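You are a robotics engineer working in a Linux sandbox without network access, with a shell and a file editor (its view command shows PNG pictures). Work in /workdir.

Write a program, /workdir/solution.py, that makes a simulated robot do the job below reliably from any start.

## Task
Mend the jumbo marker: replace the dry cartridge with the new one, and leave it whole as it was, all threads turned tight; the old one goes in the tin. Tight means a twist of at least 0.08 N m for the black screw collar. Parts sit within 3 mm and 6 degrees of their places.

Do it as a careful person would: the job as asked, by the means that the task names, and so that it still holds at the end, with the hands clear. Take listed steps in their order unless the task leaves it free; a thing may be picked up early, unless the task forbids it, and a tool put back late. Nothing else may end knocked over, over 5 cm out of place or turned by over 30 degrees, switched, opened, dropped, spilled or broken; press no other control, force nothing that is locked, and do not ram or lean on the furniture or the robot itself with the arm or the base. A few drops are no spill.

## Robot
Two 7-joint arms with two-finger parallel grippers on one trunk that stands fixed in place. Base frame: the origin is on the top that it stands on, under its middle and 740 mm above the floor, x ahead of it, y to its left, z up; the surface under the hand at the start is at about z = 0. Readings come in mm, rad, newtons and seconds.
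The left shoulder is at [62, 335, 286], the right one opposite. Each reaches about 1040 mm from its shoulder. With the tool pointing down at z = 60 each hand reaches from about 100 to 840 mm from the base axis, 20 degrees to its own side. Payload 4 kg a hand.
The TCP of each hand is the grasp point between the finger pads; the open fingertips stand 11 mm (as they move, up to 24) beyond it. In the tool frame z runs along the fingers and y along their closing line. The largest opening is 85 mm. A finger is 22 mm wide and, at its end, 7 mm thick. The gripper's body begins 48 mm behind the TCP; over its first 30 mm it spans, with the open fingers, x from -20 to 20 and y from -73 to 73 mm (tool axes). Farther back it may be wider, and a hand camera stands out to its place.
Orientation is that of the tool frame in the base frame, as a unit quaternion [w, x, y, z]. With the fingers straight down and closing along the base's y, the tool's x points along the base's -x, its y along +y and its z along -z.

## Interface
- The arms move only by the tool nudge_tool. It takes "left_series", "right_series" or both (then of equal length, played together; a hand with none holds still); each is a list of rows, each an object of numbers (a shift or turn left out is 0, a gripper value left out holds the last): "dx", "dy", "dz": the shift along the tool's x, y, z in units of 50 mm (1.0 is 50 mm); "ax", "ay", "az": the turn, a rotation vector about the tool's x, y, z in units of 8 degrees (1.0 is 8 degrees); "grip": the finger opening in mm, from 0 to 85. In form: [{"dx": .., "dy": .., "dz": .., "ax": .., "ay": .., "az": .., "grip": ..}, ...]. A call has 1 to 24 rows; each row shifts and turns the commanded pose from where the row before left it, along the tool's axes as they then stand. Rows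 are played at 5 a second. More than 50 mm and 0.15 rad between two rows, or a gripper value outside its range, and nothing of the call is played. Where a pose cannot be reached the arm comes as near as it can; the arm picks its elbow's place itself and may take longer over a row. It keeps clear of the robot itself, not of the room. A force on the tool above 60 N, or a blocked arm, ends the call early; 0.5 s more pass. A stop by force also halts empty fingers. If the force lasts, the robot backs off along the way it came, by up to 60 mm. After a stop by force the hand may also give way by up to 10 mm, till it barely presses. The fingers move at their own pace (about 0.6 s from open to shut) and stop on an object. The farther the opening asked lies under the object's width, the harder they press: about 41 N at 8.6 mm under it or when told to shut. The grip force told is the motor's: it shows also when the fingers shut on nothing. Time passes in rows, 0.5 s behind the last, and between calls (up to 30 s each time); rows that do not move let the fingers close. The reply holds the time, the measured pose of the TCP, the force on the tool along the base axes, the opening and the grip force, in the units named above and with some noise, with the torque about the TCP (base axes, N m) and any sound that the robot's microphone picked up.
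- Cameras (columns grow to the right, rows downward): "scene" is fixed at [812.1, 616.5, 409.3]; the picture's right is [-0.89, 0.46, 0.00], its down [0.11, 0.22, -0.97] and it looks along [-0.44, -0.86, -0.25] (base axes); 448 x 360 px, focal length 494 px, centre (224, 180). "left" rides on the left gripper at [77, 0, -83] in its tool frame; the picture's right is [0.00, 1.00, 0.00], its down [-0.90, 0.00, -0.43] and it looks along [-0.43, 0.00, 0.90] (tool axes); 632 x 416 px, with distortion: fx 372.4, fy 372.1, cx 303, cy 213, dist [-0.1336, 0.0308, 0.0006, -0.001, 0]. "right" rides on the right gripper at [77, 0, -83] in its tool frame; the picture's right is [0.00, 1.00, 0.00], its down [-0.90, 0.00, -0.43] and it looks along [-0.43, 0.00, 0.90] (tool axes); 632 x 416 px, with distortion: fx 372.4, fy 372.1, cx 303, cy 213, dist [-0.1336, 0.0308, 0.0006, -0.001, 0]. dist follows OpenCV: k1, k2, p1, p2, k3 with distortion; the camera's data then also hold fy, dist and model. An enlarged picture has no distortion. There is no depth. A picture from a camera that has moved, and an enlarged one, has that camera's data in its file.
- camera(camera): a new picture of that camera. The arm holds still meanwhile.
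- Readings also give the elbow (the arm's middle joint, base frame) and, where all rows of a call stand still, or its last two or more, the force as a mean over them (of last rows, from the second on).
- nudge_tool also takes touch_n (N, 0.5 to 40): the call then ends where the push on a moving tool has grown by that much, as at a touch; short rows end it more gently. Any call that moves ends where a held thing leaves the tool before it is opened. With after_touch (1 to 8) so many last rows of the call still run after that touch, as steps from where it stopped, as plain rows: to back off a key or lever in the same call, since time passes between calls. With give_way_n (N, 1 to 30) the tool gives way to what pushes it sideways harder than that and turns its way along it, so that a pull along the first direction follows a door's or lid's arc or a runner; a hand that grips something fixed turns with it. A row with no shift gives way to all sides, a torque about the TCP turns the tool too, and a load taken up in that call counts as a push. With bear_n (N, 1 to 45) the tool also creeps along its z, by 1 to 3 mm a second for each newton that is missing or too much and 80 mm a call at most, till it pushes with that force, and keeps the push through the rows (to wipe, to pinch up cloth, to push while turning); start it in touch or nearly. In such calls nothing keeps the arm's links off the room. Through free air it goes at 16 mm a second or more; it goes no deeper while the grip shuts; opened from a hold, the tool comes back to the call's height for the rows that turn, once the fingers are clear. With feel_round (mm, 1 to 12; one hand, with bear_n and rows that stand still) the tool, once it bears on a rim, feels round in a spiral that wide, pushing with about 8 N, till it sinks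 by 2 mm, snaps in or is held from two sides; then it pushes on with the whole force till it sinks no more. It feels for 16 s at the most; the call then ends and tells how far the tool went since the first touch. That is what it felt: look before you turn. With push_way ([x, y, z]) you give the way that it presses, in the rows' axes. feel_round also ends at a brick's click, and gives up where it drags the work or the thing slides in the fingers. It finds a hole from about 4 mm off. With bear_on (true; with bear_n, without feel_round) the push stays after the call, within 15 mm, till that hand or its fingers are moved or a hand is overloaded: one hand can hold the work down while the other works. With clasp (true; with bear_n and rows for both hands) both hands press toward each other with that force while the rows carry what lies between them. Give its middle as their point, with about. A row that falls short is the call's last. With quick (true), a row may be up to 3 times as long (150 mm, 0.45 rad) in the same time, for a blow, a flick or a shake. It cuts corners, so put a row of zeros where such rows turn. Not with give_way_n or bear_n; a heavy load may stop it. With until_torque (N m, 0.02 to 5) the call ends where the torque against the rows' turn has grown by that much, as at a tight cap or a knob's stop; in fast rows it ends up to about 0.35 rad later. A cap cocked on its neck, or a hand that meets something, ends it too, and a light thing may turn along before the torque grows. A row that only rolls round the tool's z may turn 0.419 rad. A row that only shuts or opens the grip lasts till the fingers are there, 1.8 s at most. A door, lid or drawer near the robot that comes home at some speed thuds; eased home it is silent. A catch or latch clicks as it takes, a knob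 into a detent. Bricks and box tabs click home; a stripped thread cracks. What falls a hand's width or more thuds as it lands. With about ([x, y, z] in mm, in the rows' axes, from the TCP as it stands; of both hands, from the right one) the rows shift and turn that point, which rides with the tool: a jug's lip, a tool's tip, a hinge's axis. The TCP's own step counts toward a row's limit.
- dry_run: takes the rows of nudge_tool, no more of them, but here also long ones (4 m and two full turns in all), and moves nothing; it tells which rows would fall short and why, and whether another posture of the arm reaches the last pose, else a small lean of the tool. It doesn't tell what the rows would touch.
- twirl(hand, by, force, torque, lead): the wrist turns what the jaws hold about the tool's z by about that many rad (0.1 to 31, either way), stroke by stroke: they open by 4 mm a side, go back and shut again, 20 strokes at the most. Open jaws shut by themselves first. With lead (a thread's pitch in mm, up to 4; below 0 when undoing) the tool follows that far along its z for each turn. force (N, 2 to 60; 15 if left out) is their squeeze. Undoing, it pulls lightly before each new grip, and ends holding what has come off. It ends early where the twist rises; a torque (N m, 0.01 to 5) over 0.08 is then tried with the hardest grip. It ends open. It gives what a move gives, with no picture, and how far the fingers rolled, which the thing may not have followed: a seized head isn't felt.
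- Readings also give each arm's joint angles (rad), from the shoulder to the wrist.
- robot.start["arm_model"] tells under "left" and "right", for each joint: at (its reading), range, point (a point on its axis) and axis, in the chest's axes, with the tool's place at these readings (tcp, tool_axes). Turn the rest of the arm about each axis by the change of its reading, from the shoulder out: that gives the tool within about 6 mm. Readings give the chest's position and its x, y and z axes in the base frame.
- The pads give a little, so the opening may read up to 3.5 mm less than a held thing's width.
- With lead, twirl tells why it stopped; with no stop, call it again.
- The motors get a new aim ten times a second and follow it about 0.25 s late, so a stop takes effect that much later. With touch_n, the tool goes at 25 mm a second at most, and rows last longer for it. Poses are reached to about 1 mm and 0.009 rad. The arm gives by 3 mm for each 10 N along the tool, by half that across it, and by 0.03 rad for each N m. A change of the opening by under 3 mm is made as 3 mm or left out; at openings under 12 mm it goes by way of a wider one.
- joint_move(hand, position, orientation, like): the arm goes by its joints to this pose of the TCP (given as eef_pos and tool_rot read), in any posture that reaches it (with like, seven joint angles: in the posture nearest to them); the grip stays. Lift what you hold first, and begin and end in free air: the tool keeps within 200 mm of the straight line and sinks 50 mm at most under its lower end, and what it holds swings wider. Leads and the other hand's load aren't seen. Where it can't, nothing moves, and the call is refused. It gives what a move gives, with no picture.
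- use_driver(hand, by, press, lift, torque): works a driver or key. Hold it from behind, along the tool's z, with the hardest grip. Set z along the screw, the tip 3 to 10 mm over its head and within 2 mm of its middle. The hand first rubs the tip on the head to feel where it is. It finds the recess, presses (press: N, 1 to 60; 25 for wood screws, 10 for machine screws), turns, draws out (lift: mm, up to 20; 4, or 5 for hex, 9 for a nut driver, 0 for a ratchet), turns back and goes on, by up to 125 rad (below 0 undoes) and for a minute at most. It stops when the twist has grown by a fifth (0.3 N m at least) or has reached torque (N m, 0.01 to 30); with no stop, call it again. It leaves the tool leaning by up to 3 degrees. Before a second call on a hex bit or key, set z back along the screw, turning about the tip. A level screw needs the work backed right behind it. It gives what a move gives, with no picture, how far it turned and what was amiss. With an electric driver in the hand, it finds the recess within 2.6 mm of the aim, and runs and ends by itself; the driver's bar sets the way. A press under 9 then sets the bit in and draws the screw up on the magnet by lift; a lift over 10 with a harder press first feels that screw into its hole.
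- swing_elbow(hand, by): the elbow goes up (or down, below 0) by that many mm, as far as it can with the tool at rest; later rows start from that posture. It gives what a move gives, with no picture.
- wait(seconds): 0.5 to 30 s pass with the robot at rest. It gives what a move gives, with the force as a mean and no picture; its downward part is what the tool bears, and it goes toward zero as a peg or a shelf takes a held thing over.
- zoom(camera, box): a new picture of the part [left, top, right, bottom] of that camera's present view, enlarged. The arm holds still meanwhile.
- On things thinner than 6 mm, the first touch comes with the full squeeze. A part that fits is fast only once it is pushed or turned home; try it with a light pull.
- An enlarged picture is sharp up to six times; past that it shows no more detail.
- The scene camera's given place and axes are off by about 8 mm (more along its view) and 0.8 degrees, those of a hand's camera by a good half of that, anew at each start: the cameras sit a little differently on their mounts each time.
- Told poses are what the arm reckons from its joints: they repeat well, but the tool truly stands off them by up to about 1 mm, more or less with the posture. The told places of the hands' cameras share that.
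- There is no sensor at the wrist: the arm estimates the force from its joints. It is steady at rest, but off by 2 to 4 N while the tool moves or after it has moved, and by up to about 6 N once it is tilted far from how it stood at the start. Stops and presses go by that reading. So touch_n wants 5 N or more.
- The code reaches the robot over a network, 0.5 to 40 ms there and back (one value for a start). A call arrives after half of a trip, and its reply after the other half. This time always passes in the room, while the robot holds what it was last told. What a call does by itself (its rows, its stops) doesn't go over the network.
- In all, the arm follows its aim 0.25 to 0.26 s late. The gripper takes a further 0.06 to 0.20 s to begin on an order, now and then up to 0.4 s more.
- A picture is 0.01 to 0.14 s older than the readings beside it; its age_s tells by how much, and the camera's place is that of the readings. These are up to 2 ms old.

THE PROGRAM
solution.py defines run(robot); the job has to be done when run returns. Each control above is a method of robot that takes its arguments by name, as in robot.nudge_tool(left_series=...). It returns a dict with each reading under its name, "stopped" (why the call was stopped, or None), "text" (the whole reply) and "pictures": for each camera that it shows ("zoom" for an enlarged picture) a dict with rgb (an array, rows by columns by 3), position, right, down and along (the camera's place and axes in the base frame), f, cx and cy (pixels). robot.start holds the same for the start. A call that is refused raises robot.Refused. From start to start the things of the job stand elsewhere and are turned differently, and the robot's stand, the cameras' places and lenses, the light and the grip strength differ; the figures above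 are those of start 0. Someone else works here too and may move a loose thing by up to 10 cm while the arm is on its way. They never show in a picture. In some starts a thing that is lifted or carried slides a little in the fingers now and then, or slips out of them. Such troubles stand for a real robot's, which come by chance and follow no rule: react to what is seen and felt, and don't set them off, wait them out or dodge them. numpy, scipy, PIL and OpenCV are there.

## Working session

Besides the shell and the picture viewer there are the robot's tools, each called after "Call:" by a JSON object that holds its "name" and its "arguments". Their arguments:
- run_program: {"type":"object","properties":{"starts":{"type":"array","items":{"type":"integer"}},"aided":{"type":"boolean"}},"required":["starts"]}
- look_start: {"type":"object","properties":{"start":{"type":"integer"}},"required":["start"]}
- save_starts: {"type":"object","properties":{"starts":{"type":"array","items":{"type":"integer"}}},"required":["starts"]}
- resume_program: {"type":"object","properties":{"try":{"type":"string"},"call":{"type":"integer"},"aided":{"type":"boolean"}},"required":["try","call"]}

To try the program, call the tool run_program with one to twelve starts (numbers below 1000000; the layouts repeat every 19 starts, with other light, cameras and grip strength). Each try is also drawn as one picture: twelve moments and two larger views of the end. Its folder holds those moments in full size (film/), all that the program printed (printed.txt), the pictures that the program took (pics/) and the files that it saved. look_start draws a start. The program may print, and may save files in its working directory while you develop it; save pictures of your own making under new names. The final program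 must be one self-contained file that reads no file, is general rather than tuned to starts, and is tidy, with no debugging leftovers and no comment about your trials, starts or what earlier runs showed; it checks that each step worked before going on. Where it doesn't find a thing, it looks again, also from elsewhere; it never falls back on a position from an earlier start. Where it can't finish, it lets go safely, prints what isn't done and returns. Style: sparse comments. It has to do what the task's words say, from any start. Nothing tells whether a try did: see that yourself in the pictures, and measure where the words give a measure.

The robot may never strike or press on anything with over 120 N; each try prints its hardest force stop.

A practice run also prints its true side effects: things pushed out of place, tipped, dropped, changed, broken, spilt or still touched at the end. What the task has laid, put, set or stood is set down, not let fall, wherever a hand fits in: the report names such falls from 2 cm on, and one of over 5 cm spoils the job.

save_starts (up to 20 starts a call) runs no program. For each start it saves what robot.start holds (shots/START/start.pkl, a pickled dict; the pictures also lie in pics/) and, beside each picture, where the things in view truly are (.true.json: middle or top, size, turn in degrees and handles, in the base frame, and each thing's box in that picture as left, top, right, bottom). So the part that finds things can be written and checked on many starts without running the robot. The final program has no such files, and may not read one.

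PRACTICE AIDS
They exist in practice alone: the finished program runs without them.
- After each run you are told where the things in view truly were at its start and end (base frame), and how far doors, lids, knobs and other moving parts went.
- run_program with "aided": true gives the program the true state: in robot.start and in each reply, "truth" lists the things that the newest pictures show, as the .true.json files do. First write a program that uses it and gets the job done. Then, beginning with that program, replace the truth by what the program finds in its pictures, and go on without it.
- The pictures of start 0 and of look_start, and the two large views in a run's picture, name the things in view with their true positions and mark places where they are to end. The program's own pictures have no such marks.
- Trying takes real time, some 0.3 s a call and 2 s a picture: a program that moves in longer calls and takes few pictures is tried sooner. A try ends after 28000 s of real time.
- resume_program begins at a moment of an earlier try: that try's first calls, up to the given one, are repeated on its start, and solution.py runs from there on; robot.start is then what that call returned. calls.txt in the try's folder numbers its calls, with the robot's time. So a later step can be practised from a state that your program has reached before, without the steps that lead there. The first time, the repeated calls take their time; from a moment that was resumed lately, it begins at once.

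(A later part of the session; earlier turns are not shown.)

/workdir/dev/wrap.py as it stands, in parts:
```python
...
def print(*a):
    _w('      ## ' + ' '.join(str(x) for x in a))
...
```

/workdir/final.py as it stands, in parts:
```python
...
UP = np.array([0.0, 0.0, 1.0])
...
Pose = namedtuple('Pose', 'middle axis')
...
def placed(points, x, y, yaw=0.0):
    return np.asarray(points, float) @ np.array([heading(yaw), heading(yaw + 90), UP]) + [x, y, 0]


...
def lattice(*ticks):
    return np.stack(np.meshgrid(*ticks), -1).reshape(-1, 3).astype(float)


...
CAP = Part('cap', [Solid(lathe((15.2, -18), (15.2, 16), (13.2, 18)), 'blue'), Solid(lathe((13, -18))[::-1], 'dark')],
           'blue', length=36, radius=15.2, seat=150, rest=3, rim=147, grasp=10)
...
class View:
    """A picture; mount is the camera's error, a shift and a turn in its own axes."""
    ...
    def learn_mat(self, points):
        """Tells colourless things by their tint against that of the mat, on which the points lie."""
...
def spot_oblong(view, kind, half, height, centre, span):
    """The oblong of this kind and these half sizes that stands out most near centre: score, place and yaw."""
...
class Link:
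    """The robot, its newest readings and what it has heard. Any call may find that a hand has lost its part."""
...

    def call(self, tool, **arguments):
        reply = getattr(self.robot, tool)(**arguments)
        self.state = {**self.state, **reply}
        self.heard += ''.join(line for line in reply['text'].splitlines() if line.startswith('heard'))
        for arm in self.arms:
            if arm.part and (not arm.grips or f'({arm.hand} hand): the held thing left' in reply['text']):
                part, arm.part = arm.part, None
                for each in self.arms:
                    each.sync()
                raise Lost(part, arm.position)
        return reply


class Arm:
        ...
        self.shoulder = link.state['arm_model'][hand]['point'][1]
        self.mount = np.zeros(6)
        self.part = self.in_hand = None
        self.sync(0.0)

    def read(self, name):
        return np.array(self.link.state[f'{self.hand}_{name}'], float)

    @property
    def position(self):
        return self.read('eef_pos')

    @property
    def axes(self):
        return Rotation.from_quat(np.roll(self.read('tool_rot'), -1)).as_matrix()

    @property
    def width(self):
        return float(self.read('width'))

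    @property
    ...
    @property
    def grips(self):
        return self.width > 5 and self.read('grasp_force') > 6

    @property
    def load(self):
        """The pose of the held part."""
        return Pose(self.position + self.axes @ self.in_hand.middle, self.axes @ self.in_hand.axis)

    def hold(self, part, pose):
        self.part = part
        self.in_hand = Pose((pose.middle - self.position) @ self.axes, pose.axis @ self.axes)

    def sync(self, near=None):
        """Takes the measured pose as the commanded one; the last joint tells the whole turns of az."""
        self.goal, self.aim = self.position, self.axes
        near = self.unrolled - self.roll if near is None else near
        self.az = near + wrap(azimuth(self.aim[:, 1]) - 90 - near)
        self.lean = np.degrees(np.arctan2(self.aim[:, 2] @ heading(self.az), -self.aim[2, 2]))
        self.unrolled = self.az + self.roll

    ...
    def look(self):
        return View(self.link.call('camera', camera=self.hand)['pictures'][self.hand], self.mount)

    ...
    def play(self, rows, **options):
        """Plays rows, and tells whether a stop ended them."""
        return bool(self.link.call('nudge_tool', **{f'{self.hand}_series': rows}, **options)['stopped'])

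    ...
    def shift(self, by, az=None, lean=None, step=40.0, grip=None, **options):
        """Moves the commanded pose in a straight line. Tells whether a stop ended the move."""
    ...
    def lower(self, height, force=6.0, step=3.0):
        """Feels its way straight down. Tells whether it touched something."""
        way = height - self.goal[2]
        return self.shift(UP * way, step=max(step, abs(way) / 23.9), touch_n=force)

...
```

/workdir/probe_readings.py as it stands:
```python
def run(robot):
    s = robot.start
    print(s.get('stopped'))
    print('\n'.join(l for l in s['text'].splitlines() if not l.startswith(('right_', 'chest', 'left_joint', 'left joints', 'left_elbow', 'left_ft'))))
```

Call:
{"name": "run_program", "arguments": {"starts": [321], "aided": true}}

```text
start 321: the program ran to its end; ended at 530 s after 396 calls; force stops 0; side effects: none; picture: runs/052_start321/film.png
truly, at the start (base frame, mm): cartridge middle [491.0, 174.0, 69.0], turned 45.0 degrees; black screw collar middle [375.0, 49.0, 122.0], turned 45.0 degrees; jumbo marker cap middle [375.0, 49.0, 150.0], turned 45.0 degrees; tin top [247.0, -120.0, 13.0], turned 45.0 degrees; jumbo marker leaflet middle [273.0, 300.0, 133.0], turned 42.0 degrees; jumbo marker barrel middle [375.0, 49.0, 63.0], turned 45.0 degrees; refill work board middle [396.0, 28.0, 22.0], turned 45.0 degrees; tin middle [247.0, -120.0, 23.0], turned 45.0 degrees
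truly, at the end (base frame, mm): black screw collar middle [375.0, 49.0, 122.0], turned 165.0 degrees; jumbo marker cap middle [375.0, 49.0, 150.0], turned 45.0 degrees; dry cartridge middle [248.0, -121.0, 23.0], turned -26.0 degrees; tin top [247.0, -121.0, 13.0], turned 45.0 degrees; jumbo marker barrel middle [375.0, 49.0, 63.0], turned 31.0 degrees; refill work board middle [396.0, 28.0, 22.0], turned 45.0 degrees; tin middle [247.0, -121.0, 23.0], turned 45.0 degrees; jumbo marker leaflet middle [273.0, 300.0, 133.0], turned 42.0 degrees
```

```bash
cd /workdir; cp final.py solution.py; md5sum solution.py final.py; d=$(ls -d runs/*_start321 | tail -1); echo $d; grep -n -B4 -A3 "LOST" $d/log.txt | cut -c1-330
```

```text
9d26a38f39fb823183234f6a423d3a3f  solution.py
9d26a38f39fb823183234f6a423d3a3f  final.py
runs/052_start321
```

```bash
cd /workdir; md5sum solution.py final.py; for d in runs/04[4-9]_* runs/05[0-2]_*; do echo "$d $(stat -c '%w | %y' $d | cut -c12-19,49-58) calls $(wc -l < $d/calls.txt) | $(ls -l --time-style=+%T $d | awk 'NR>1{printf "%s %s; ", $7,$6}')"; done; tail -4 runs/046_start321/calls.txt; diff <(head -496 runs/043_start321/calls.txt) <(head -496 runs/046_start321/calls.txt) | head; grep -n "az-165\|az-164\|az195" runs/052_start321/log.txt | tail -12 | cut -c1-220
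```

```text
9d26a38f39fb823183234f6a423d3a3f  solution.py
9d26a38f39fb823183234f6a423d3a3f  final.py
runs/044_start321 14:57:51 15:33:20. calls 498 | calls.txt 00:00:00; film 15:33:20; film.png 00:00:00; pics 15:32:20; printed.txt 15:32:18; solution.py 14:57:51; 
runs/045_start321 15:56:26 15:57:52. calls 495 | calls.txt 00:00:00; film 15:57:52; film.png 00:00:00; printed.txt 15:56:39; solution.py 15:56:26; 
runs/046_start321 15:58:21 15:59:43. calls 496 | calls.txt 00:00:00; film 15:59:43; film.png 00:00:00; printed.txt 15:58:40; solution.py 15:58:21; 
runs/047_start301 16:00:06 16:18:53. calls 289 | calls.txt 00:00:00; film 16:18:53; film.png 00:00:00; printed.txt 16:18:03; solution.py 16:00:06; 
runs/048_start306 16:19:11 16:46:33. calls 373 | calls.txt 00:00:00; film 16:46:33; film.png 00:00:00; printed.txt 16:45:34; solution.py 16:19:11; 
runs/049_start310 16:47:15 17:06:01. calls 285 | calls.txt 00:00:00; film 17:06:01; film.png 00:00:00; printed.txt 17:05:12; solution.py 16:47:16; 
runs/050_start321 17:24:56 17:26:39. calls 499 | calls.txt 00:00:00; film 17:26:39; film.png 00:00:00; pics 17:25:23; printed.txt 17:25:22; solution.py 17:24:56; 
runs/051_start321 17:28:02 17:46:15. calls 269 | calls.txt 00:00:00; film 17:46:15; film.png 00:00:00; printed.txt 17:45:13; solution.py 17:28:02; 
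runs/052_start321 17:55:43 18:30:17. calls 396 | calls.txt 00:00:00; film 18:30:16; film.png 00:00:00; log.txt 18:29:55; pics 18:29:39; printed.txt 17:55:43; solution.py 17:55:43; 
493 635.8 s nudge_tool
494 637.4 s nudge_tool
495 638.9 s nudge_tool
496 639.8 s nudge_tool
54:53 nud l t64 [480.6,56.2,42.4] az-165.4 ln-0.1 F[-0.7,0.1,-1.8] Tz0.05 w30.8 g41 oz80.9 J[0.9,0.8,0.5,1.7,-0.5,0.8,-0.4] touch=6.0   {CAP(480,56,31,-135,1)}
55:54 nud l t65 [480.4,56.1,37.8] az-165.4 ln-0.1 F[-0.8,-0.9,-1.5] Tz-0.04 w30.8 g41 oz80.9 J[0.9,0.8,0.5,1.7,-0.5,0.8,-0.4] touch=6.0 >> stopped in row 5 (left hand): the force on the tool changed by as much as was ask
56:55 nud l t66 [480.4,56.1,37.7] az-165.4 ln-0.1 F[-0.5,-0.8,-1.9] Tz-0.03 w46.4 g0 oz80.9 J[0.9,0.8,0.5,1.7,-0.5,0.8,-0.4]    {CAP(480,56,27,-134,0)}
57:56 nud l t67 [480.3,56.2,63.2] az-165.4 ln-0.1 F[2.5,-1.2,-0.9] Tz-0.09 w46.4 g0 oz80.9 J[0.9,0.8,0.5,1.7,-0.5,0.8,-0.4]    {NIB(374,50,138,41,0)}
58:57 nud l t69 [479.4,56.6,210.4] az-165.4 ln-0.1 F[0.3,0.3,-2.3] Tz-0.09 w46.4 g0 oz80.8 J[0.9,0.6,0.6,1.5,-0.3,1.2,-0.6] 
359:358 nud l t490 [477.9,56.6,210.6] az-164.9 ln0.0 F[0.2,-1.9,-0.2] Tz-0.1 w46.0 g0 oz81.2 J[0.6,0.5,0.0,1.5,-0.0,1.1,-0.8] 
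360:359 nud l t491 [478.2,56.2,76.6] az-164.6 ln-0.0 F[0.4,0.4,-1.3] Tz0.13 w46.0 g0 oz81.2 J[0.6,0.7,0.0,1.6,-0.0,0.8,-0.8] 
361:360 nud l t494 [477.7,56.0,37.2] az-164.6 ln-0.0 F[1.7,-1.0,-0.7] Tz0.14 w46.0 g0 oz81.2 J[0.6,0.8,0.0,1.7,-0.0,0.7,-0.8] touch=8
362:361 nud l t494 [477.6,56.0,37.2] az-164.6 ln-0.0 F[1.9,-0.7,-0.7] Tz0.13 w46.0 g0 oz81.2 J[0.6,0.8,0.0,1.7,-0.0,0.7,-0.8] 
363:362 nud l t496 [477.6,56.0,37.3] az-164.6 ln-0.0 F[1.9,-0.6,-0.5] Tz0.14 w30.8 g41 oz81.2 J[0.6,0.8,0.0,1.7,-0.0,0.7,-0.8] 
364:363 nud l t497 [478.1,56.2,62.9] az-164.6 ln-0.0 F[1.8,-0.4,-1.1] Tz-0.04 w30.8 g41 oz81.2 J[0.6,0.7,0.0,1.6,-0.0,0.8,-0.8]    {CAP(480,56,53,-134,0)}
365:364 nud l t499 [477.7,56.9,210.9] az-164.6 ln-0.0 F[2.1,0.6,-1.0] Tz-0.05 w30.8 g41 oz81.2 J[0.6,0.5,0.1,1.5,-0.0,1.2,-0.8]    {CAP(480,57,201,-134,0)}
```

```bash
cd /workdir; cp probe_readings.py solution.py
```

```text
(no output)
```

Call:
{"name": "resume_program", "arguments": {"try": "043_start321", "call": 495}}

```text
start 321: the program ran to its end; ended at 639 s after 0 calls; force stops 0; side effects: jumbo barrel is still touched; jumbo cap is still touched; picture: runs/053_start321/film.png
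truly, at the start (base frame, mm): cartridge middle [491.0, 174.0, 69.0], turned 45.0 degrees; black screw collar middle [375.0, 49.0, 122.0], turned 45.0 degrees; jumbo marker cap middle [375.0, 49.0, 150.0], turned 45.0 degrees; tin top [247.0, -120.0, 13.0], turned 45.0 degrees; jumbo marker leaflet middle [273.0, 300.0, 133.0], turned 42.0 degrees; jumbo marker barrel middle [375.0, 49.0, 63.0], turned 45.0 degrees; refill work board middle [396.0, 28.0, 22.0], turned 45.0 degrees; tin middle [247.0, -120.0, 23.0], turned 45.0 degrees
truly, at the end (base frame, mm): felt nib middle [374.0, 48.0, 138.0], turned 139.0 degrees; black screw collar middle [374.0, 48.0, 122.0], turned 152.0 degrees; jumbo marker cap middle [480.0, 58.0, 52.0], turned -134.0 degrees; jumbo marker barrel middle [374.0, 48.0, 63.0], turned 33.0 degrees; refill work board middle [395.0, 28.0, 22.0], turned 45.0 degrees; jumbo marker leaflet middle [273.0, 300.0, 133.0], turned 42.0 degrees
None
clock: 638.9
left_eef_pos: [477.7, 57.1, 62.7]
left_tool_rot: [0.002, 0.992, 0.13, 0.001]
left_force: [0.8, -0.8, -1.3]
left_width: 30.8
left_grasp_force: 0.0
```

```bash
cd /workdir; cp final.py solution.py; md5sum solution.py final.py
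```

```text
9d26a38f39fb823183234f6a423d3a3f  solution.py
9d26a38f39fb823183234f6a423d3a3f  final.py
```

```bash
cd /workdir; cat > solution.py <<'E'
def run(robot):
    s = robot.start
    print('start', s['clock'], s['left_width'], s['left_grasp_force'], s['right_grasp_force'], s['stopped'])
    print([l for l in s['text'].splitlines() if 'grasp' in l])
    for _ in range(6):
        r = robot.wait(seconds=0.5)
        print(r['clock'], r['left_width'], r['left_grasp_force'], r['right_grasp_force'], r['stopped'], r.get('heard'))
E
cp solution.py probe_wait.py; cat runs/045_start321/printed.txt | grep grasp; cat runs/053_start321/printed.txt | grep grasp; grep -hE " w(1[2-9]|2[0-9]|3[0-3])\.[0-9] g[0-5] " runs/*/log.txt | cut -c1-200 | awk '{for(i=1;i<=NF;i++) if($i ~ /^w[0-9]/) print $i, $(i+1)}' | sort | uniq -c | sort -rn | head -30
```

```text
left_grasp_force: 40.7
right_grasp_force: 40.9
left_grasp_force: 0.0
    377 w27.6 g0
    292 w28.1 g0
    190 w28.0 g0
    167 w27.5 g0
    143 w27.7 g0
    128 w27.9 g0
     89 w27.8 g0
     71 w28.5 g0
     65 w28.3 g0
     49 w28.9 g0
     45 w33.6 g0
     32 w28.4 g0
     30 w33.9 g0
     27 w30.0 g0
     27 w25.7 g0
     26 w33.7 g0
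     25 w32.8 g0
     25 w28.2 g0
     22 w28.8 g0
     20 w32.9 g0
     16 w33.3 g0
     16 w25.6 g0
     13 w33.2 g0
     11 w25.5 g0
     11 w18.9 g0
     10 w18.8 g0
      8 w30.1 g0
      7 w33.5 g0
      7 w18.7 g0
      7 w18.2 g0
```

Call:
{"name": "resume_program", "arguments": {"try": "043_start321", "call": 495}}

```text
start 321: the program ran to its end; ended at 645 s after 6 calls; force stops 0; side effects: jumbo barrel is still touched; jumbo cap is still touched; picture: runs/054_start321/film.png
truly, at the start (base frame, mm): cartridge middle [491.0, 174.0, 69.0], turned 45.0 degrees; black screw collar middle [375.0, 49.0, 122.0], turned 45.0 degrees; jumbo marker cap middle [375.0, 49.0, 150.0], turned 45.0 degrees; tin top [247.0, -120.0, 13.0], turned 45.0 degrees; jumbo marker leaflet middle [273.0, 300.0, 133.0], turned 42.0 degrees; jumbo marker barrel middle [375.0, 49.0, 63.0], turned 45.0 degrees; refill work board middle [396.0, 28.0, 22.0], turned 45.0 degrees; tin middle [247.0, -120.0, 23.0], turned 45.0 degrees
truly, at the end (base frame, mm): felt nib middle [374.0, 48.0, 138.0], turned 139.0 degrees; black screw collar middle [374.0, 48.0, 122.0], turned 152.0 degrees; jumbo marker cap middle [479.0, 58.0, 52.0], turned -134.0 degrees; jumbo marker barrel middle [374.0, 48.0, 63.0], turned 33.0 degrees; refill work board middle [395.0, 28.0, 22.0], turned 45.0 degrees; jumbo marker leaflet middle [273.0, 300.0, 133.0], turned 42.0 degrees
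start 638.9 30.8 40.7 40.9 None
['left_grasp_force: 40.7', 'right_grasp_force: 40.9']
639.9 30.8 41.0 40.7 None None
641.0 30.8 40.7 40.5 None None
642.0 30.8 41.0 40.6 None None
643.0 30.8 40.5 40.4 None None
644.0 30.8 40.8 41.0 None None
645.1 30.8 40.7 40.7 None None
```

```bash
cd /workdir; cp final.py solution.py; md5sum solution.py final.py
```

```text
9d26a38f39fb823183234f6a423d3a3f  solution.py
9d26a38f39fb823183234f6a423d3a3f  final.py
```

```bash
cd /workdir; cp -r src old/src_v2f; cp final.py old/final_9d26.py; grep -n "grips" src/*.py
python3 - <<'E'
import re,glob
p='src/c_motion.py'; s=open(p).read()
old=s[s.index("    def call(self, tool, **arguments):"):s.index("                part, arm.part = arm.part, None")]
new='''    def send(self, tool, **arguments):
        reply = getattr(self.robot, tool)(**arguments)
        self.state = {**self.state, **reply}
        self.heard += ''.join(line for line in reply['text'].splitlines() if line.startswith('heard'))
        return reply

    def call(self, tool, **arguments):
        reply = self.send(tool, **arguments)
        for arm in self.arms:
            if arm.part and (f'({arm.hand} hand): the held thing left' in reply['text'] or not arm.grips()):
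'''
s=s.replace(old,new)
old='''    @property
    def grips(self):
        return self.width > 5 and self.read('grasp_force') > 6

'''
assert old in s
s=s.replace(old,'''    @property
    def pressing(self):
        return self.width > 5 and self.read('grasp_force') > 6

''')
old='''    def hold(self, part, pose):
'''
assert s.count(old)==1
s=s.replace(old,'''    def grips(self):
        """Whether the fingers hold something; a no counts only if further readings bear it out."""
        for _ in range(2):
            if not self.pressing:
                self.link.send('wait', seconds=0.5)
        return self.pressing

'''+old)
open(p,'w').write(s)
for p in ('src/d_job.py','src/e_job.py'):
    s=open(p).read(); s=re.sub(r'\.grips\b(?!\()', '.grips()', s); open(p,'w').write(s)
E
cat src/*.py | grep -v '# dev$' > final.py; python3 -m py_compile final.py; diff old/final_9d26.py final.py
python3 - <<'E'
src=open('final.py').read()
src=src[:src.index('def run(robot):')]
src+='''class Glitchy:
    def __init__(self, robot):
        self.r, self.start, self.Refused, self.zero = robot, robot.start, robot.Refused, 0
    def __getattr__(self, name):
        def f(**kw):
            reply = dict(getattr(self.r, name)(**kw))
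            if self.zero:
                self.zero -= 1
                reply['left_grasp_force'] = 0.0
            print('  ', name, reply['clock'], reply['left_eef_pos'], reply['left_width'], reply['left_grasp_force'])
            return reply
        return f

def run(robot):
    g = Glitchy(robot)
    link = Link(g)
    left = link.arms[0]
    left.sync(-165.0)
    left.hold(CAP, Pose(left.position - UP * 10, UP))
    for n in (1, 2):
        g.zero = n
        left.shift(UP * 10, step=6)
        print(n, 'false readings: still held', left.part.name)
    g.zero = 1
    print('picture', left.look().rgb.shape, left.part.name)
    left.lower(30)
    try:
        left.play([{'grip': 46.0}])
        print('real loss NOT noticed')
    except Lost as lost:
        print('real loss noticed:', lost.args[0].name)
'''
open('solution.py','w').write(src)
E
```

```text
src/c_motion.py:42:            if arm.part and (not arm.grips or f'({arm.hand} hand): the held thing left' in reply['text']):
src/c_motion.py:87:    def grips(self):
src/e_job.py:62:        if not arm.grips or not 2 * part.radius - 4 < arm.width < breadth(part, pose, closing) + 4:
src/e_job.py:156:            if not left.grips:
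src/e_job.py:320:        if not right.grips:
373c373
<     def call(self, tool, **arguments):
---
>     def send(self, tool, **arguments):
376a377,380
>         return reply
> 
>     def call(self, tool, **arguments):
>         reply = self.send(tool, **arguments)
378c382
<             if arm.part and (not arm.grips or f'({arm.hand} hand): the held thing left' in reply['text']):
---
>             if arm.part and (f'({arm.hand} hand): the held thing left' in reply['text'] or not arm.grips()):
423c427
<     def grips(self):
---
>     def pressing(self):
430a435,441
>     def grips(self):
>         """Whether the fingers hold something; a no counts only if further readings bear it out."""
>         for _ in range(2):
>             if not self.pressing:
>                 self.link.send('wait', seconds=0.5)
>         return self.pressing
> 
941c952
<         if not arm.grips or not 2 * part.radius - 4 < arm.width < breadth(part, pose, closing) + 4:
---
>         if not arm.grips() or not 2 * part.radius - 4 < arm.width < breadth(part, pose, closing) + 4:
1034c1045
<             if not left.grips:
---
>             if not left.grips():
1198c1209
<         if not right.grips:
---
>         if not right.grips():
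```

Call:
{"name": "resume_program", "arguments": {"try": "043_start321", "call": 494}}

```text
start 321: the program crashed; ended at 642 s after 6 calls; force stops 0; side effects: jumbo barrel is still touched; jumbo cap is still touched; picture: runs/055_start321/film.png
truly, at the start (base frame, mm): cartridge middle [491.0, 174.0, 69.0], turned 45.0 degrees; black screw collar middle [375.0, 49.0, 122.0], turned 45.0 degrees; jumbo marker cap middle [375.0, 49.0, 150.0], turned 45.0 degrees; tin top [247.0, -120.0, 13.0], turned 45.0 degrees; jumbo marker leaflet middle [273.0, 300.0, 133.0], turned 42.0 degrees; jumbo marker barrel middle [375.0, 49.0, 63.0], turned 45.0 degrees; refill work board middle [396.0, 28.0, 22.0], turned 45.0 degrees; tin middle [247.0, -120.0, 23.0], turned 45.0 degrees
truly, at the end (base frame, mm): felt nib middle [374.0, 48.0, 138.0], turned 139.0 degrees; black screw collar middle [374.0, 48.0, 122.0], turned 152.0 degrees; jumbo marker cap middle [479.0, 57.0, 47.0], turned -134.0 degrees; jumbo marker barrel middle [374.0, 48.0, 63.0], turned 33.0 degrees; refill work board middle [395.0, 28.0, 22.0], turned 45.0 degrees; jumbo marker leaflet middle [273.0, 300.0, 133.0], turned 42.0 degrees
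   nudge_tool 638.3 [477.6, 56.8, 47.6] 30.8 0.0
   wait 639.3 [477.6, 57.0, 47.1] 30.8 40.7
1 false readings: still held cap
   nudge_tool 640.3 [477.2, 56.2, 58.2] 30.8 0.0
   wait 641.3 [477.2, 56.3, 57.8] 30.8 0.0
   wait 642.3 [477.2, 56.3, 57.9] 30.8 40.9
2 false readings: still held cap
Traceback (most recent call last):
  File "solution.py", line 1308, in run
    print('picture', left.look().rgb.shape, left.part.name)
                     ~~~~~~~~~^^
  File "solution.py", line 466, in look
    return View(self.link.call('camera', camera=self.hand)['pictures'][self.hand], self.mount)
                ~~~~~~~~~~~~~~^^^^^^^^^^^^^^^^^^^^^^^^^^^^
  File "solution.py", line 380, in call
    reply = self.send(tool, **arguments)
  File "solution.py", line 374, in send
    reply = getattr(self.robot, tool)(**arguments)
  File "solution.py", line 1293, in f
    print('  ', name, reply['clock'], reply['left_eef_pos'], reply['left_width'], reply['left_grasp_force'])
                      ~~~~~^^^^^^^^^
KeyError: 'clock'
```

```bash
cd /workdir; cp final.py solution.py; md5sum solution.py final.py
```

```text
c2f85023f30382d798233fed8cb4f4cb  solution.py
c2f85023f30382d798233fed8cb4f4cb  final.py
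```

```bash
cd /workdir; sed "s/print('  ', name, reply\['clock'\].*/print('  ', name, reply.get('clock'), reply.get('left_width'), reply.get('left_grasp_force'))/" runs/055_start321/solution.py > solution.py; python3 -m py_compile solution.py && echo ok
```

```text
ok
```

Call:
{"name": "resume_program", "arguments": {"try": "043_start321", "call": 494}}

```text
start 321: the program ran to its end; ended at 649 s after 11 calls; force stops 0; side effects: jumbo barrel is still touched; picture: runs/056_start321/film.png
truly, at the start (base frame, mm): cartridge middle [491.0, 174.0, 69.0], turned 45.0 degrees; black screw collar middle [375.0, 49.0, 122.0], turned 45.0 degrees; jumbo marker cap middle [375.0, 49.0, 150.0], turned 45.0 degrees; tin top [247.0, -120.0, 13.0], turned 45.0 degrees; jumbo marker leaflet middle [273.0, 300.0, 133.0], turned 42.0 degrees; jumbo marker barrel middle [375.0, 49.0, 63.0], turned 45.0 degrees; refill work board middle [396.0, 28.0, 22.0], turned 45.0 degrees; tin middle [247.0, -120.0, 23.0], turned 45.0 degrees
truly, at the end (base frame, mm): felt nib middle [374.0, 48.0, 138.0], turned 139.0 degrees; black screw collar middle [374.0, 48.0, 122.0], turned 152.0 degrees; jumbo marker cap middle [479.0, 57.0, 27.0], turned -134.0 degrees; jumbo marker barrel middle [374.0, 48.0, 63.0], turned 33.0 degrees; refill work board middle [395.0, 28.0, 22.0], turned 45.0 degrees; tin middle [247.0, -121.0, 23.0], turned 45.0 degrees; jumbo marker leaflet middle [273.0, 300.0, 133.0], turned 42.0 degrees
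   nudge_tool 638.3 30.8 0.0
   wait 639.3 30.8 40.7
1 false readings: still held cap
   nudge_tool 640.3 30.8 0.0
   wait 641.3 30.8 0.0
   wait 642.3 30.8 40.2
2 false readings: still held cap
   camera None None 0.0
   wait 643.4 30.8 40.4
picture (416, 632, 3) cap
   nudge_tool 645.9 30.8 40.4
   nudge_tool 646.9 46.4 0.1
   wait 647.9 46.4 0.1
   wait 648.9 46.4 0.0
real loss noticed: cap
```

```bash
cd /workdir; cp final.py solution.py; md5sum solution.py final.py
```

```text
c2f85023f30382d798233fed8cb4f4cb  solution.py
c2f85023f30382d798233fed8cb4f4cb  final.py
```

Call:
{"name": "run_program", "arguments": {"starts": [400,401,402,403,404,405,406,407,408,409,410,416]}}

```text
start 400: the program ran to its end; ended at 606 s after 462 calls; force stops 0; side effects: none; picture: runs/057_start400/film.png
truly, at the start (base frame, mm): cartridge middle [424.0, 170.0, 69.0], turned 90.0 degrees; black screw collar middle [430.0, 0.0, 122.0], turned 90.0 degrees; jumbo marker cap middle [430.0, 0.0, 150.0], turned 90.0 degrees; tin top [460.0, -210.0, 13.0], turned 90.0 degrees; jumbo marker barrel middle [430.0, 0.0, 63.0], turned 90.0 degrees; tin middle [460.0, -210.0, 23.0], turned 90.0 degrees; refill work board middle [460.0, 0.0, 22.0], turned 90.0 degrees; jumbo marker leaflet middle [184.0, 8.0, 133.0], turned 92.0 degrees
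truly, at the end (base frame, mm): felt nib middle [430.0, -1.0, 138.0], turned 80.0 degrees; black screw collar middle [430.0, -1.0, 122.0], turned -150.0 degrees; jumbo marker cap middle [430.0, -1.0, 150.0], turned -87.0 degrees; dry cartridge middle [462.0, -207.0, 23.0], turned -158.0 degrees; tin top [460.0, -210.0, 13.0], turned 90.0 degrees; jumbo marker barrel middle [430.0, -1.0, 63.0], turned 90.0 degrees; tin middle [460.0, -210.0, 23.0], turned 90.0 degrees; refill work board middle [460.0, 0.0, 22.0], turned 90.0 degrees; jumbo marker leaflet middle [184.0, 8.0, 133.0], turned 92.0 degrees

start 401: the program ran to its end; ended at 546 s after 411 calls; force stops 0; side effects: none; picture: runs/057_start401/film.png
truly, at the start (base frame, mm): cartridge middle [474.0, 170.0, 69.0], turned 90.0 degrees; black screw collar middle [480.0, 0.0, 122.0], turned 90.0 degrees; jumbo marker cap middle [480.0, 0.0, 150.0], turned 90.0 degrees; tin top [510.0, -210.0, 13.0], turned 90.0 degrees; tin middle [510.0, -210.0, 23.0], turned 90.0 degrees; jumbo marker leaflet middle [231.0, -30.0, 133.0], turned 88.0 degrees; jumbo marker barrel middle [480.0, 0.0, 63.0], turned 90.0 degrees; refill work board middle [510.0, 0.0, 22.0], turned 90.0 degrees
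truly, at the end (base frame, mm): black screw collar middle [480.0, -1.0, 122.0], turned -152.0 degrees; jumbo marker cap middle [480.0, -1.0, 150.0], turned 90.0 degrees; dry cartridge middle [509.0, -213.0, 23.0], turned 22.0 degrees; tin top [510.0, -210.0, 13.0], turned 90.0 degrees; jumbo marker barrel middle [480.0, -1.0, 63.0], turned 88.0 degrees; tin middle [510.0, -210.0, 23.0], turned 90.0 degrees; refill work board middle [510.0, 0.0, 22.0], turned 90.0 degrees; jumbo marker leaflet middle [231.0, -30.0, 133.0], turned 88.0 degrees

start 402: the program ran to its end; ended at 518 s after 385 calls; force stops 0; side effects: none; picture: runs/057_start402/film.png
truly, at the start (base frame, mm): cartridge middle [424.0, 170.0, 69.0], turned 90.0 degrees; black screw collar middle [430.0, 0.0, 122.0], turned 90.0 degrees; jumbo marker cap middle [430.0, 0.0, 150.0], turned 90.0 degrees; tin top [460.0, -210.0, 13.0], turned 90.0 degrees; tin middle [460.0, -210.0, 23.0], turned 90.0 degrees; jumbo marker barrel middle [430.0, 0.0, 63.0], turned 90.0 degrees; jumbo marker leaflet middle [178.0, -26.0, 133.0], turned 93.0 degrees; refill work board middle [460.0, 0.0, 22.0], turned 90.0 degrees
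truly, at the end (base frame, mm): black screw collar middle [429.0, -1.0, 122.0], turned -153.0 degrees; jumbo marker cap middle [429.0, -1.0, 150.0], turned 90.0 degrees; dry cartridge middle [458.0, -209.0, 23.0], turned 22.0 degrees; tin top [459.0, -211.0, 13.0], turned 90.0 degrees; jumbo marker barrel middle [429.0, -1.0, 63.0], turned 88.0 degrees; tin middle [459.0, -211.0, 23.0], turned 90.0 degrees; refill work board middle [459.0, -1.0, 22.0], turned 90.0 degrees; jumbo marker leaflet middle [178.0, -26.0, 133.0], turned 93.0 degrees

start 403: the program ran to its end; ended at 526 s after 397 calls; force stops 0; side effects: none; picture: runs/057_start403/film.png
truly, at the start (base frame, mm): cartridge middle [424.0, 170.0, 69.0], turned 90.0 degrees; black screw collar middle [430.0, 0.0, 122.0], turned 90.0 degrees; jumbo marker cap middle [430.0, 0.0, 150.0], turned 90.0 degrees; tin top [460.0, -210.0, 13.0], turned 90.0 degrees; jumbo marker barrel middle [430.0, 0.0, 63.0], turned 90.0 degrees; jumbo marker leaflet middle [175.0, -43.0, 133.0], turned 87.0 degrees; refill work board middle [460.0, 0.0, 22.0], turned 90.0 degrees; tin middle [460.0, -210.0, 23.0], turned 90.0 degrees
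truly, at the end (base frame, mm): black screw collar middle [430.0, -1.0, 122.0], turned -150.0 degrees; jumbo marker cap middle [430.0, -1.0, 150.0], turned 90.0 degrees; dry cartridge middle [457.0, -209.0, 23.0], turned 18.0 degrees; tin top [460.0, -210.0, 13.0], turned 90.0 degrees; jumbo marker barrel middle [430.0, -1.0, 63.0], turned 90.0 degrees; tin middle [460.0, -210.0, 23.0], turned 90.0 degrees; refill work board middle [460.0, 0.0, 22.0], turned 90.0 degrees; jumbo marker leaflet middle [175.0, -43.0, 133.0], turned 87.0 degrees

start 404: the program ran to its end; ended at 511 s after 384 calls; force stops 0; side effects: none; picture: runs/057_start404/film.png
truly, at the start (base frame, mm): cartridge middle [424.0, 220.0, 69.0], turned 90.0 degrees; black screw collar middle [430.0, 50.0, 122.0], turned 90.0 degrees; jumbo marker cap middle [430.0, 50.0, 150.0], turned 90.0 degrees; tin top [460.0, -160.0, 13.0], turned 90.0 degrees; jumbo marker barrel middle [430.0, 50.0, 63.0], turned 90.0 degrees; refill work board middle [460.0, 50.0, 22.0], turned 90.0 degrees; jumbo marker leaflet middle [183.0, 52.0, 133.0], turned 92.0 degrees; tin middle [460.0, -160.0, 23.0], turned 90.0 degrees
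truly, at the end (base frame, mm): black screw collar middle [430.0, 49.0, 122.0], turned -153.0 degrees; jumbo marker cap middle [430.0, 49.0, 150.0], turned 90.0 degrees; dry cartridge middle [461.0, -158.0, 23.0], turned 18.0 degrees; tin top [460.0, -160.0, 13.0], turned 90.0 degrees; jumbo marker barrel middle [430.0, 49.0, 63.0], turned 87.0 degrees; tin middle [460.0, -160.0, 23.0], turned 90.0 degrees; refill work board middle [460.0, 50.0, 22.0], turned 90.0 degrees; jumbo marker leaflet middle [183.0, 52.0, 133.0], turned 92.0 degrees

start 405: the program ran to its end; ended at 533 s after 385 calls; force stops 0; side effects: none; picture: runs/057_start405/film.png
truly, at the start (base frame, mm): cartridge middle [424.0, 220.0, 69.0], turned 90.0 degrees; black screw collar middle [430.0, 50.0, 122.0], turned 90.0 degrees; jumbo marker cap middle [430.0, 50.0, 150.0], turned 90.0 degrees; tin top [460.0, -160.0, 13.0], turned 90.0 degrees; jumbo marker barrel middle [430.0, 50.0, 63.0], turned 90.0 degrees; jumbo marker leaflet middle [180.0, 9.0, 133.0], turned 87.0 degrees; tin middle [460.0, -160.0, 23.0], turned 90.0 degrees; refill work board middle [460.0, 50.0, 22.0], turned 90.0 degrees
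truly, at the end (base frame, mm): black screw collar middle [431.0, 49.0, 122.0], turned -151.0 degrees; jumbo marker cap middle [431.0, 49.0, 150.0], turned 89.0 degrees; dry cartridge middle [459.0, -159.0, 23.0], turned 22.0 degrees; tin top [461.0, -160.0, 13.0], turned 90.0 degrees; jumbo marker barrel middle [431.0, 49.0, 63.0], turned 91.0 degrees; tin middle [461.0, -160.0, 23.0], turned 90.0 degrees; refill work board middle [461.0, 50.0, 22.0], turned 90.0 degrees; jumbo marker leaflet middle [180.0, 9.0, 133.0], turned 87.0 degrees

start 406: the program ran to its end; ended at 520 s after 372 calls; force stops 0; side effects: none; picture: runs/057_start406/film.png
truly, at the start (base frame, mm): cartridge middle [474.0, 170.0, 69.0], turned 90.0 degrees; black screw collar middle [480.0, 0.0, 122.0], turned 90.0 degrees; jumbo marker cap middle [480.0, 0.0, 150.0], turned 90.0 degrees; tin top [510.0, -210.0, 13.0], turned 90.0 degrees; jumbo marker leaflet middle [229.0, -17.0, 133.0], turned 88.0 degrees; jumbo marker barrel middle [480.0, 0.0, 63.0], turned 90.0 degrees; tin middle [510.0, -210.0, 23.0], turned 90.0 degrees
truly, at the end (base frame, mm): black screw collar middle [481.0, -1.0, 122.0], turned -151.0 degrees; jumbo marker cap middle [481.0, -1.0, 150.0], turned 90.0 degrees; dry cartridge middle [510.0, -211.0, 23.0], turned 22.0 degrees; tin top [511.0, -210.0, 13.0], turned 90.0 degrees; jumbo marker barrel middle [481.0, -1.0, 63.0], turned 90.0 degrees; tin middle [511.0, -210.0, 23.0], turned 90.0 degrees; refill work board middle [511.0, -1.0, 22.0], turned 90.0 degrees; jumbo marker leaflet middle [229.0, -17.0, 133.0], turned 88.0 degrees

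start 407: the program ran to its end; ended at 592 s after 450 calls; force stops 0; side effects: none; picture: runs/057_start407/film.png
truly, at the start (base frame, mm): cartridge middle [424.0, 170.0, 69.0], turned 90.0 degrees; black screw collar middle [430.0, 0.0, 122.0], turned 90.0 degrees; jumbo marker cap middle [430.0, 0.0, 150.0], turned 90.0 degrees; tin top [460.0, -210.0, 13.0], turned 90.0 degrees; tin middle [460.0, -210.0, 23.0], turned 90.0 degrees; jumbo marker barrel middle [430.0, 0.0, 63.0], turned 90.0 degrees; jumbo marker leaflet middle [174.0, -28.0, 133.0], turned 88.0 degrees; refill work board middle [460.0, 0.0, 22.0], turned 90.0 degrees
truly, at the end (base frame, mm): black screw collar middle [430.0, 0.0, 122.0], turned -151.0 degrees; jumbo marker cap middle [430.0, 0.0, 150.0], turned 90.0 degrees; dry cartridge middle [457.0, -211.0, 23.0], turned 22.0 degrees; tin top [460.0, -210.0, 13.0], turned 90.0 degrees; jumbo marker barrel middle [430.0, 0.0, 63.0], turned 87.0 degrees; tin middle [460.0, -210.0, 23.0], turned 90.0 degrees; refill work board middle [460.0, 0.0, 22.0], turned 90.0 degrees; jumbo marker leaflet middle [174.0, -28.0, 133.0], turned 88.0 degrees

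start 408: the program ran to its end; ended at 592 s after 450 calls; force stops 0; side effects: none; picture: runs/057_start408/film.png
truly, at the start (base frame, mm): cartridge middle [424.0, 170.0, 69.0], turned 90.0 degrees; black screw collar middle [430.0, 0.0, 122.0], turned 90.0 degrees; jumbo marker cap middle [430.0, 0.0, 150.0], turned 90.0 degrees; tin top [460.0, -210.0, 13.0], turned 90.0 degrees; jumbo marker barrel middle [430.0, 0.0, 63.0], turned 90.0 degrees; tin middle [460.0, -210.0, 23.0], turned 90.0 degrees; refill work board middle [460.0, 0.0, 22.0], turned 90.0 degrees; jumbo marker leaflet middle [172.0, 25.0, 133.0], turned 92.0 degrees
truly, at the end (base frame, mm): black screw collar middle [431.0, 0.0, 122.0], turned -150.0 degrees; jumbo marker cap middle [431.0, 0.0, 150.0], turned 90.0 degrees; dry cartridge middle [456.0, -207.0, 23.0], turned 23.0 degrees; tin top [460.0, -210.0, 13.0], turned 90.0 degrees; jumbo marker barrel middle [431.0, 0.0, 63.0], turned 87.0 degrees; tin middle [460.0, -210.0, 23.0], turned 90.0 degrees; refill work board middle [460.0, 0.0, 22.0], turned 90.0 degrees; jumbo marker leaflet middle [172.0, 25.0, 133.0], turned 92.0 degrees

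start 409: the program ran to its end; ended at 513 s after 387 calls; force stops 0; side effects: none; picture: runs/057_start409/film.png
truly, at the start (base frame, mm): cartridge middle [424.0, 170.0, 69.0], turned 90.0 degrees; black screw collar middle [430.0, 0.0, 122.0], turned 90.0 degrees; jumbo marker cap middle [430.0, 0.0, 150.0], turned 90.0 degrees; tin top [460.0, -210.0, 13.0], turned 90.0 degrees; jumbo marker barrel middle [430.0, 0.0, 63.0], turned 90.0 degrees; refill work board middle [460.0, 0.0, 22.0], turned 90.0 degrees; jumbo marker leaflet middle [185.0, -15.0, 133.0], turned 89.0 degrees; tin middle [460.0, -210.0, 23.0], turned 90.0 degrees
truly, at the end (base frame, mm): black screw collar middle [429.0, -1.0, 122.0], turned -154.0 degrees; jumbo marker cap middle [429.0, -1.0, 150.0], turned 91.0 degrees; dry cartridge middle [458.0, -208.0, 23.0], turned 22.0 degrees; tin top [459.0, -211.0, 13.0], turned 90.0 degrees; jumbo marker barrel middle [429.0, -1.0, 63.0], turned 86.0 degrees; tin middle [459.0, -211.0, 23.0], turned 90.0 degrees; refill work board middle [459.0, -1.0, 22.0], turned 90.0 degrees; jumbo marker leaflet middle [185.0, -15.0, 133.0], turned 89.0 degrees

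start 410: the program ran to its end; ended at 10 s after 12 calls; force stops 0; side effects: none; picture: runs/057_start410/film.png
truly, at the start (base frame, mm): cartridge middle [424.0, 220.0, 69.0], turned 90.0 degrees; black screw collar middle [430.0, 50.0, 122.0], turned 90.0 degrees; jumbo marker cap middle [430.0, 50.0, 150.0], turned 90.0 degrees; tin top [460.0, -160.0, 13.0], turned 90.0 degrees; jumbo marker leaflet middle [179.0, -51.0, 133.0], turned 94.0 degrees; jumbo marker barrel middle [430.0, 50.0, 63.0], turned 90.0 degrees; tin middle [460.0, -160.0, 23.0], turned 90.0 degrees; refill work board middle [460.0, 50.0, 22.0], turned 90.0 degrees
truly, at the end (base frame, mm): cartridge middle [424.0, 220.0, 69.0], turned 90.0 degrees; black screw collar middle [430.0, 50.0, 122.0], turned 90.0 degrees; jumbo marker cap middle [430.0, 50.0, 150.0], turned 90.0 degrees; tin top [460.0, -160.0, 13.0], turned 90.0 degrees; jumbo marker barrel middle [430.0, 50.0, 63.0], turned 90.0 degrees; tin middle [460.0, -160.0, 23.0], turned 90.0 degrees; jumbo marker leaflet middle [179.0, -51.0, 133.0], turned 94.0 degrees; refill work board middle [460.0, 50.0, 22.0], turned 90.0 degrees
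Stopped: the tin is not to be seen. Not done: take off the cap, take off the collar, take off the nib, lay the dry cartridge in the tin, fit the new cartridge, fit the nib, fit the collar, fit the cap.

start 416: the program ran to its end; ended at 524 s after 382 calls; force stops 0; side effects: none; picture: runs/057_start416/film.png
truly, at the start (base frame, mm): cartridge middle [491.0, 174.0, 69.0], turned 45.0 degrees; black screw collar middle [375.0, 49.0, 122.0], turned 45.0 degrees; jumbo marker cap middle [375.0, 49.0, 150.0], turned 45.0 degrees; tin top [247.0, -120.0, 13.0], turned 45.0 degrees; jumbo marker leaflet middle [273.0, 299.0, 133.0], turned 42.0 degrees; jumbo marker barrel middle [375.0, 49.0, 63.0], turned 45.0 degrees; tin middle [247.0, -120.0, 23.0], turned 45.0 degrees; refill work board middle [396.0, 28.0, 22.0], turned 45.0 degrees
truly, at the end (base frame, mm): black screw collar middle [376.0, 49.0, 122.0], turned 147.0 degrees; jumbo marker cap middle [376.0, 49.0, 150.0], turned 67.0 degrees; dry cartridge middle [249.0, -118.0, 23.0], turned -26.0 degrees; tin top [248.0, -120.0, 13.0], turned 45.0 degrees; jumbo marker barrel middle [376.0, 49.0, 63.0], turned 32.0 degrees; refill work board middle [396.0, 28.0, 22.0], turned 45.0 degrees; tin middle [248.0, -120.0, 23.0], turned 45.0 degrees; jumbo marker leaflet middle [273.0, 299.0, 133.0], turned 42.0 degrees
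```

```bash
cd /workdir; md5sum solution.py final.py; for d in runs/057_start*; do echo "== $d printed: $(wc -c < $d/printed.txt) | $(awk '{print $4}' $d/calls.txt | sort | uniq -c | tr -s ' \n' ' ')"; cat $d/printed.txt; done
```

```text
c2f85023f30382d798233fed8cb4f4cb  solution.py
c2f85023f30382d798233fed8cb4f4cb  final.py
== runs/057_start400 printed: 0 |  72 camera 70 dry_run 5 joint_move 306 nudge_tool 3 twirl 2 wait 4 zoom 
== runs/057_start401 printed: 0 |  67 camera 51 dry_run 2 joint_move 289 nudge_tool 2 twirl 
== runs/057_start402 printed: 0 |  61 camera 51 dry_run 2 joint_move 269 nudge_tool 2 twirl 
== runs/057_start403 printed: 0 |  61 camera 51 dry_run 2 joint_move 280 nudge_tool 3 twirl 
== runs/057_start404 printed: 0 |  61 camera 51 dry_run 2 joint_move 268 nudge_tool 2 twirl 
== runs/057_start405 printed: 0 |  61 camera 51 dry_run 2 joint_move 268 nudge_tool 3 twirl 
== runs/057_start406 printed: 0 |  61 camera 51 dry_run 2 joint_move 255 nudge_tool 3 twirl 
== runs/057_start407 printed: 0 |  68 camera 67 dry_run 5 joint_move 302 nudge_tool 2 twirl 2 wait 4 zoom 
== runs/057_start408 printed: 0 |  68 camera 67 dry_run 5 joint_move 302 nudge_tool 2 twirl 2 wait 4 zoom 
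== runs/057_start409 printed: 0 |  61 camera 51 dry_run 2 joint_move 271 nudge_tool 2 twirl 
== runs/057_start410 printed: 202 |  5 camera 7 nudge_tool 
Stopped: the tin is not to be seen. Not done: take off the cap, take off the collar, take off the nib, lay the dry cartridge in the tin, fit the new cartridge, fit the nib, fit the collar, fit the cap.
== runs/057_start416 printed: 0 |  61 camera 51 dry_run 2 joint_move 266 nudge_tool 2 twirl 
```

```bash
cd /workdir; ls runs/057_start410/pics; python3 -B - <<'E'
import json, glob, numpy as np, cv2, importlib.util
from PIL import Image
spec=importlib.util.spec_from_file_location('s','final.py'); S=importlib.util.module_from_spec(spec); spec.loader.exec_module(S)
fs=sorted(glob.glob('runs/057_start410/pics/*_right.png'))[1:]
im=Image.new('RGB',(632*3,416*2))
for k,f in enumerate(fs[:3]):
    j=json.load(open(f[:-4]+'.json')); j['rgb']=np.array(Image.open(f).convert('RGB'))
    v=S.View(j)
    v.learn_mat(S.placed(S.lattice(range(-110,171,10),range(-300,301,10),S.MAT),430,50,0))
    print(f,S.spot_oblong(v,'grey',S.TIN_HALF,S.TIN_RIM-1,np.array([460,-160,0.]),160), j['rgb'].mean((0,1)))
    im.paste(Image.fromarray(j['rgb']),(632*k,0))
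    im.paste(Image.fromarray((np.dstack([v.kind['grey'],v.kind['mat'],0*v.kind['mat']])*255).astype('uint8')),(632*k,416))
im.save('check_410.png')
E
```

```text
000_left.json
000_left.png
000_right.json
000_right.png
000_scene.json
000_scene.png
002_right.json
002_right.png
004_right.json
004_right.png
006_right.json
006_right.png
009_right.json
009_right.png
011_right.json
011_right.png
runs/057_start410/pics/002_right.png (np.float32(0.15429409), array([ 308.5, -191.5,   36. ]), 88) [254.13367591 254.13084226 254.13229141]
runs/057_start410/pics/004_right.png (np.float32(0.15651156), array([ 308.5, -204. ,   36. ]), 88) [254.12101768 254.12806947 254.12226905]
runs/057_start410/pics/006_right.png (np.float32(0.15735038), array([386. , -61.5,  36. ]), 92) [254.11851494 254.12139423 254.12094541]
```

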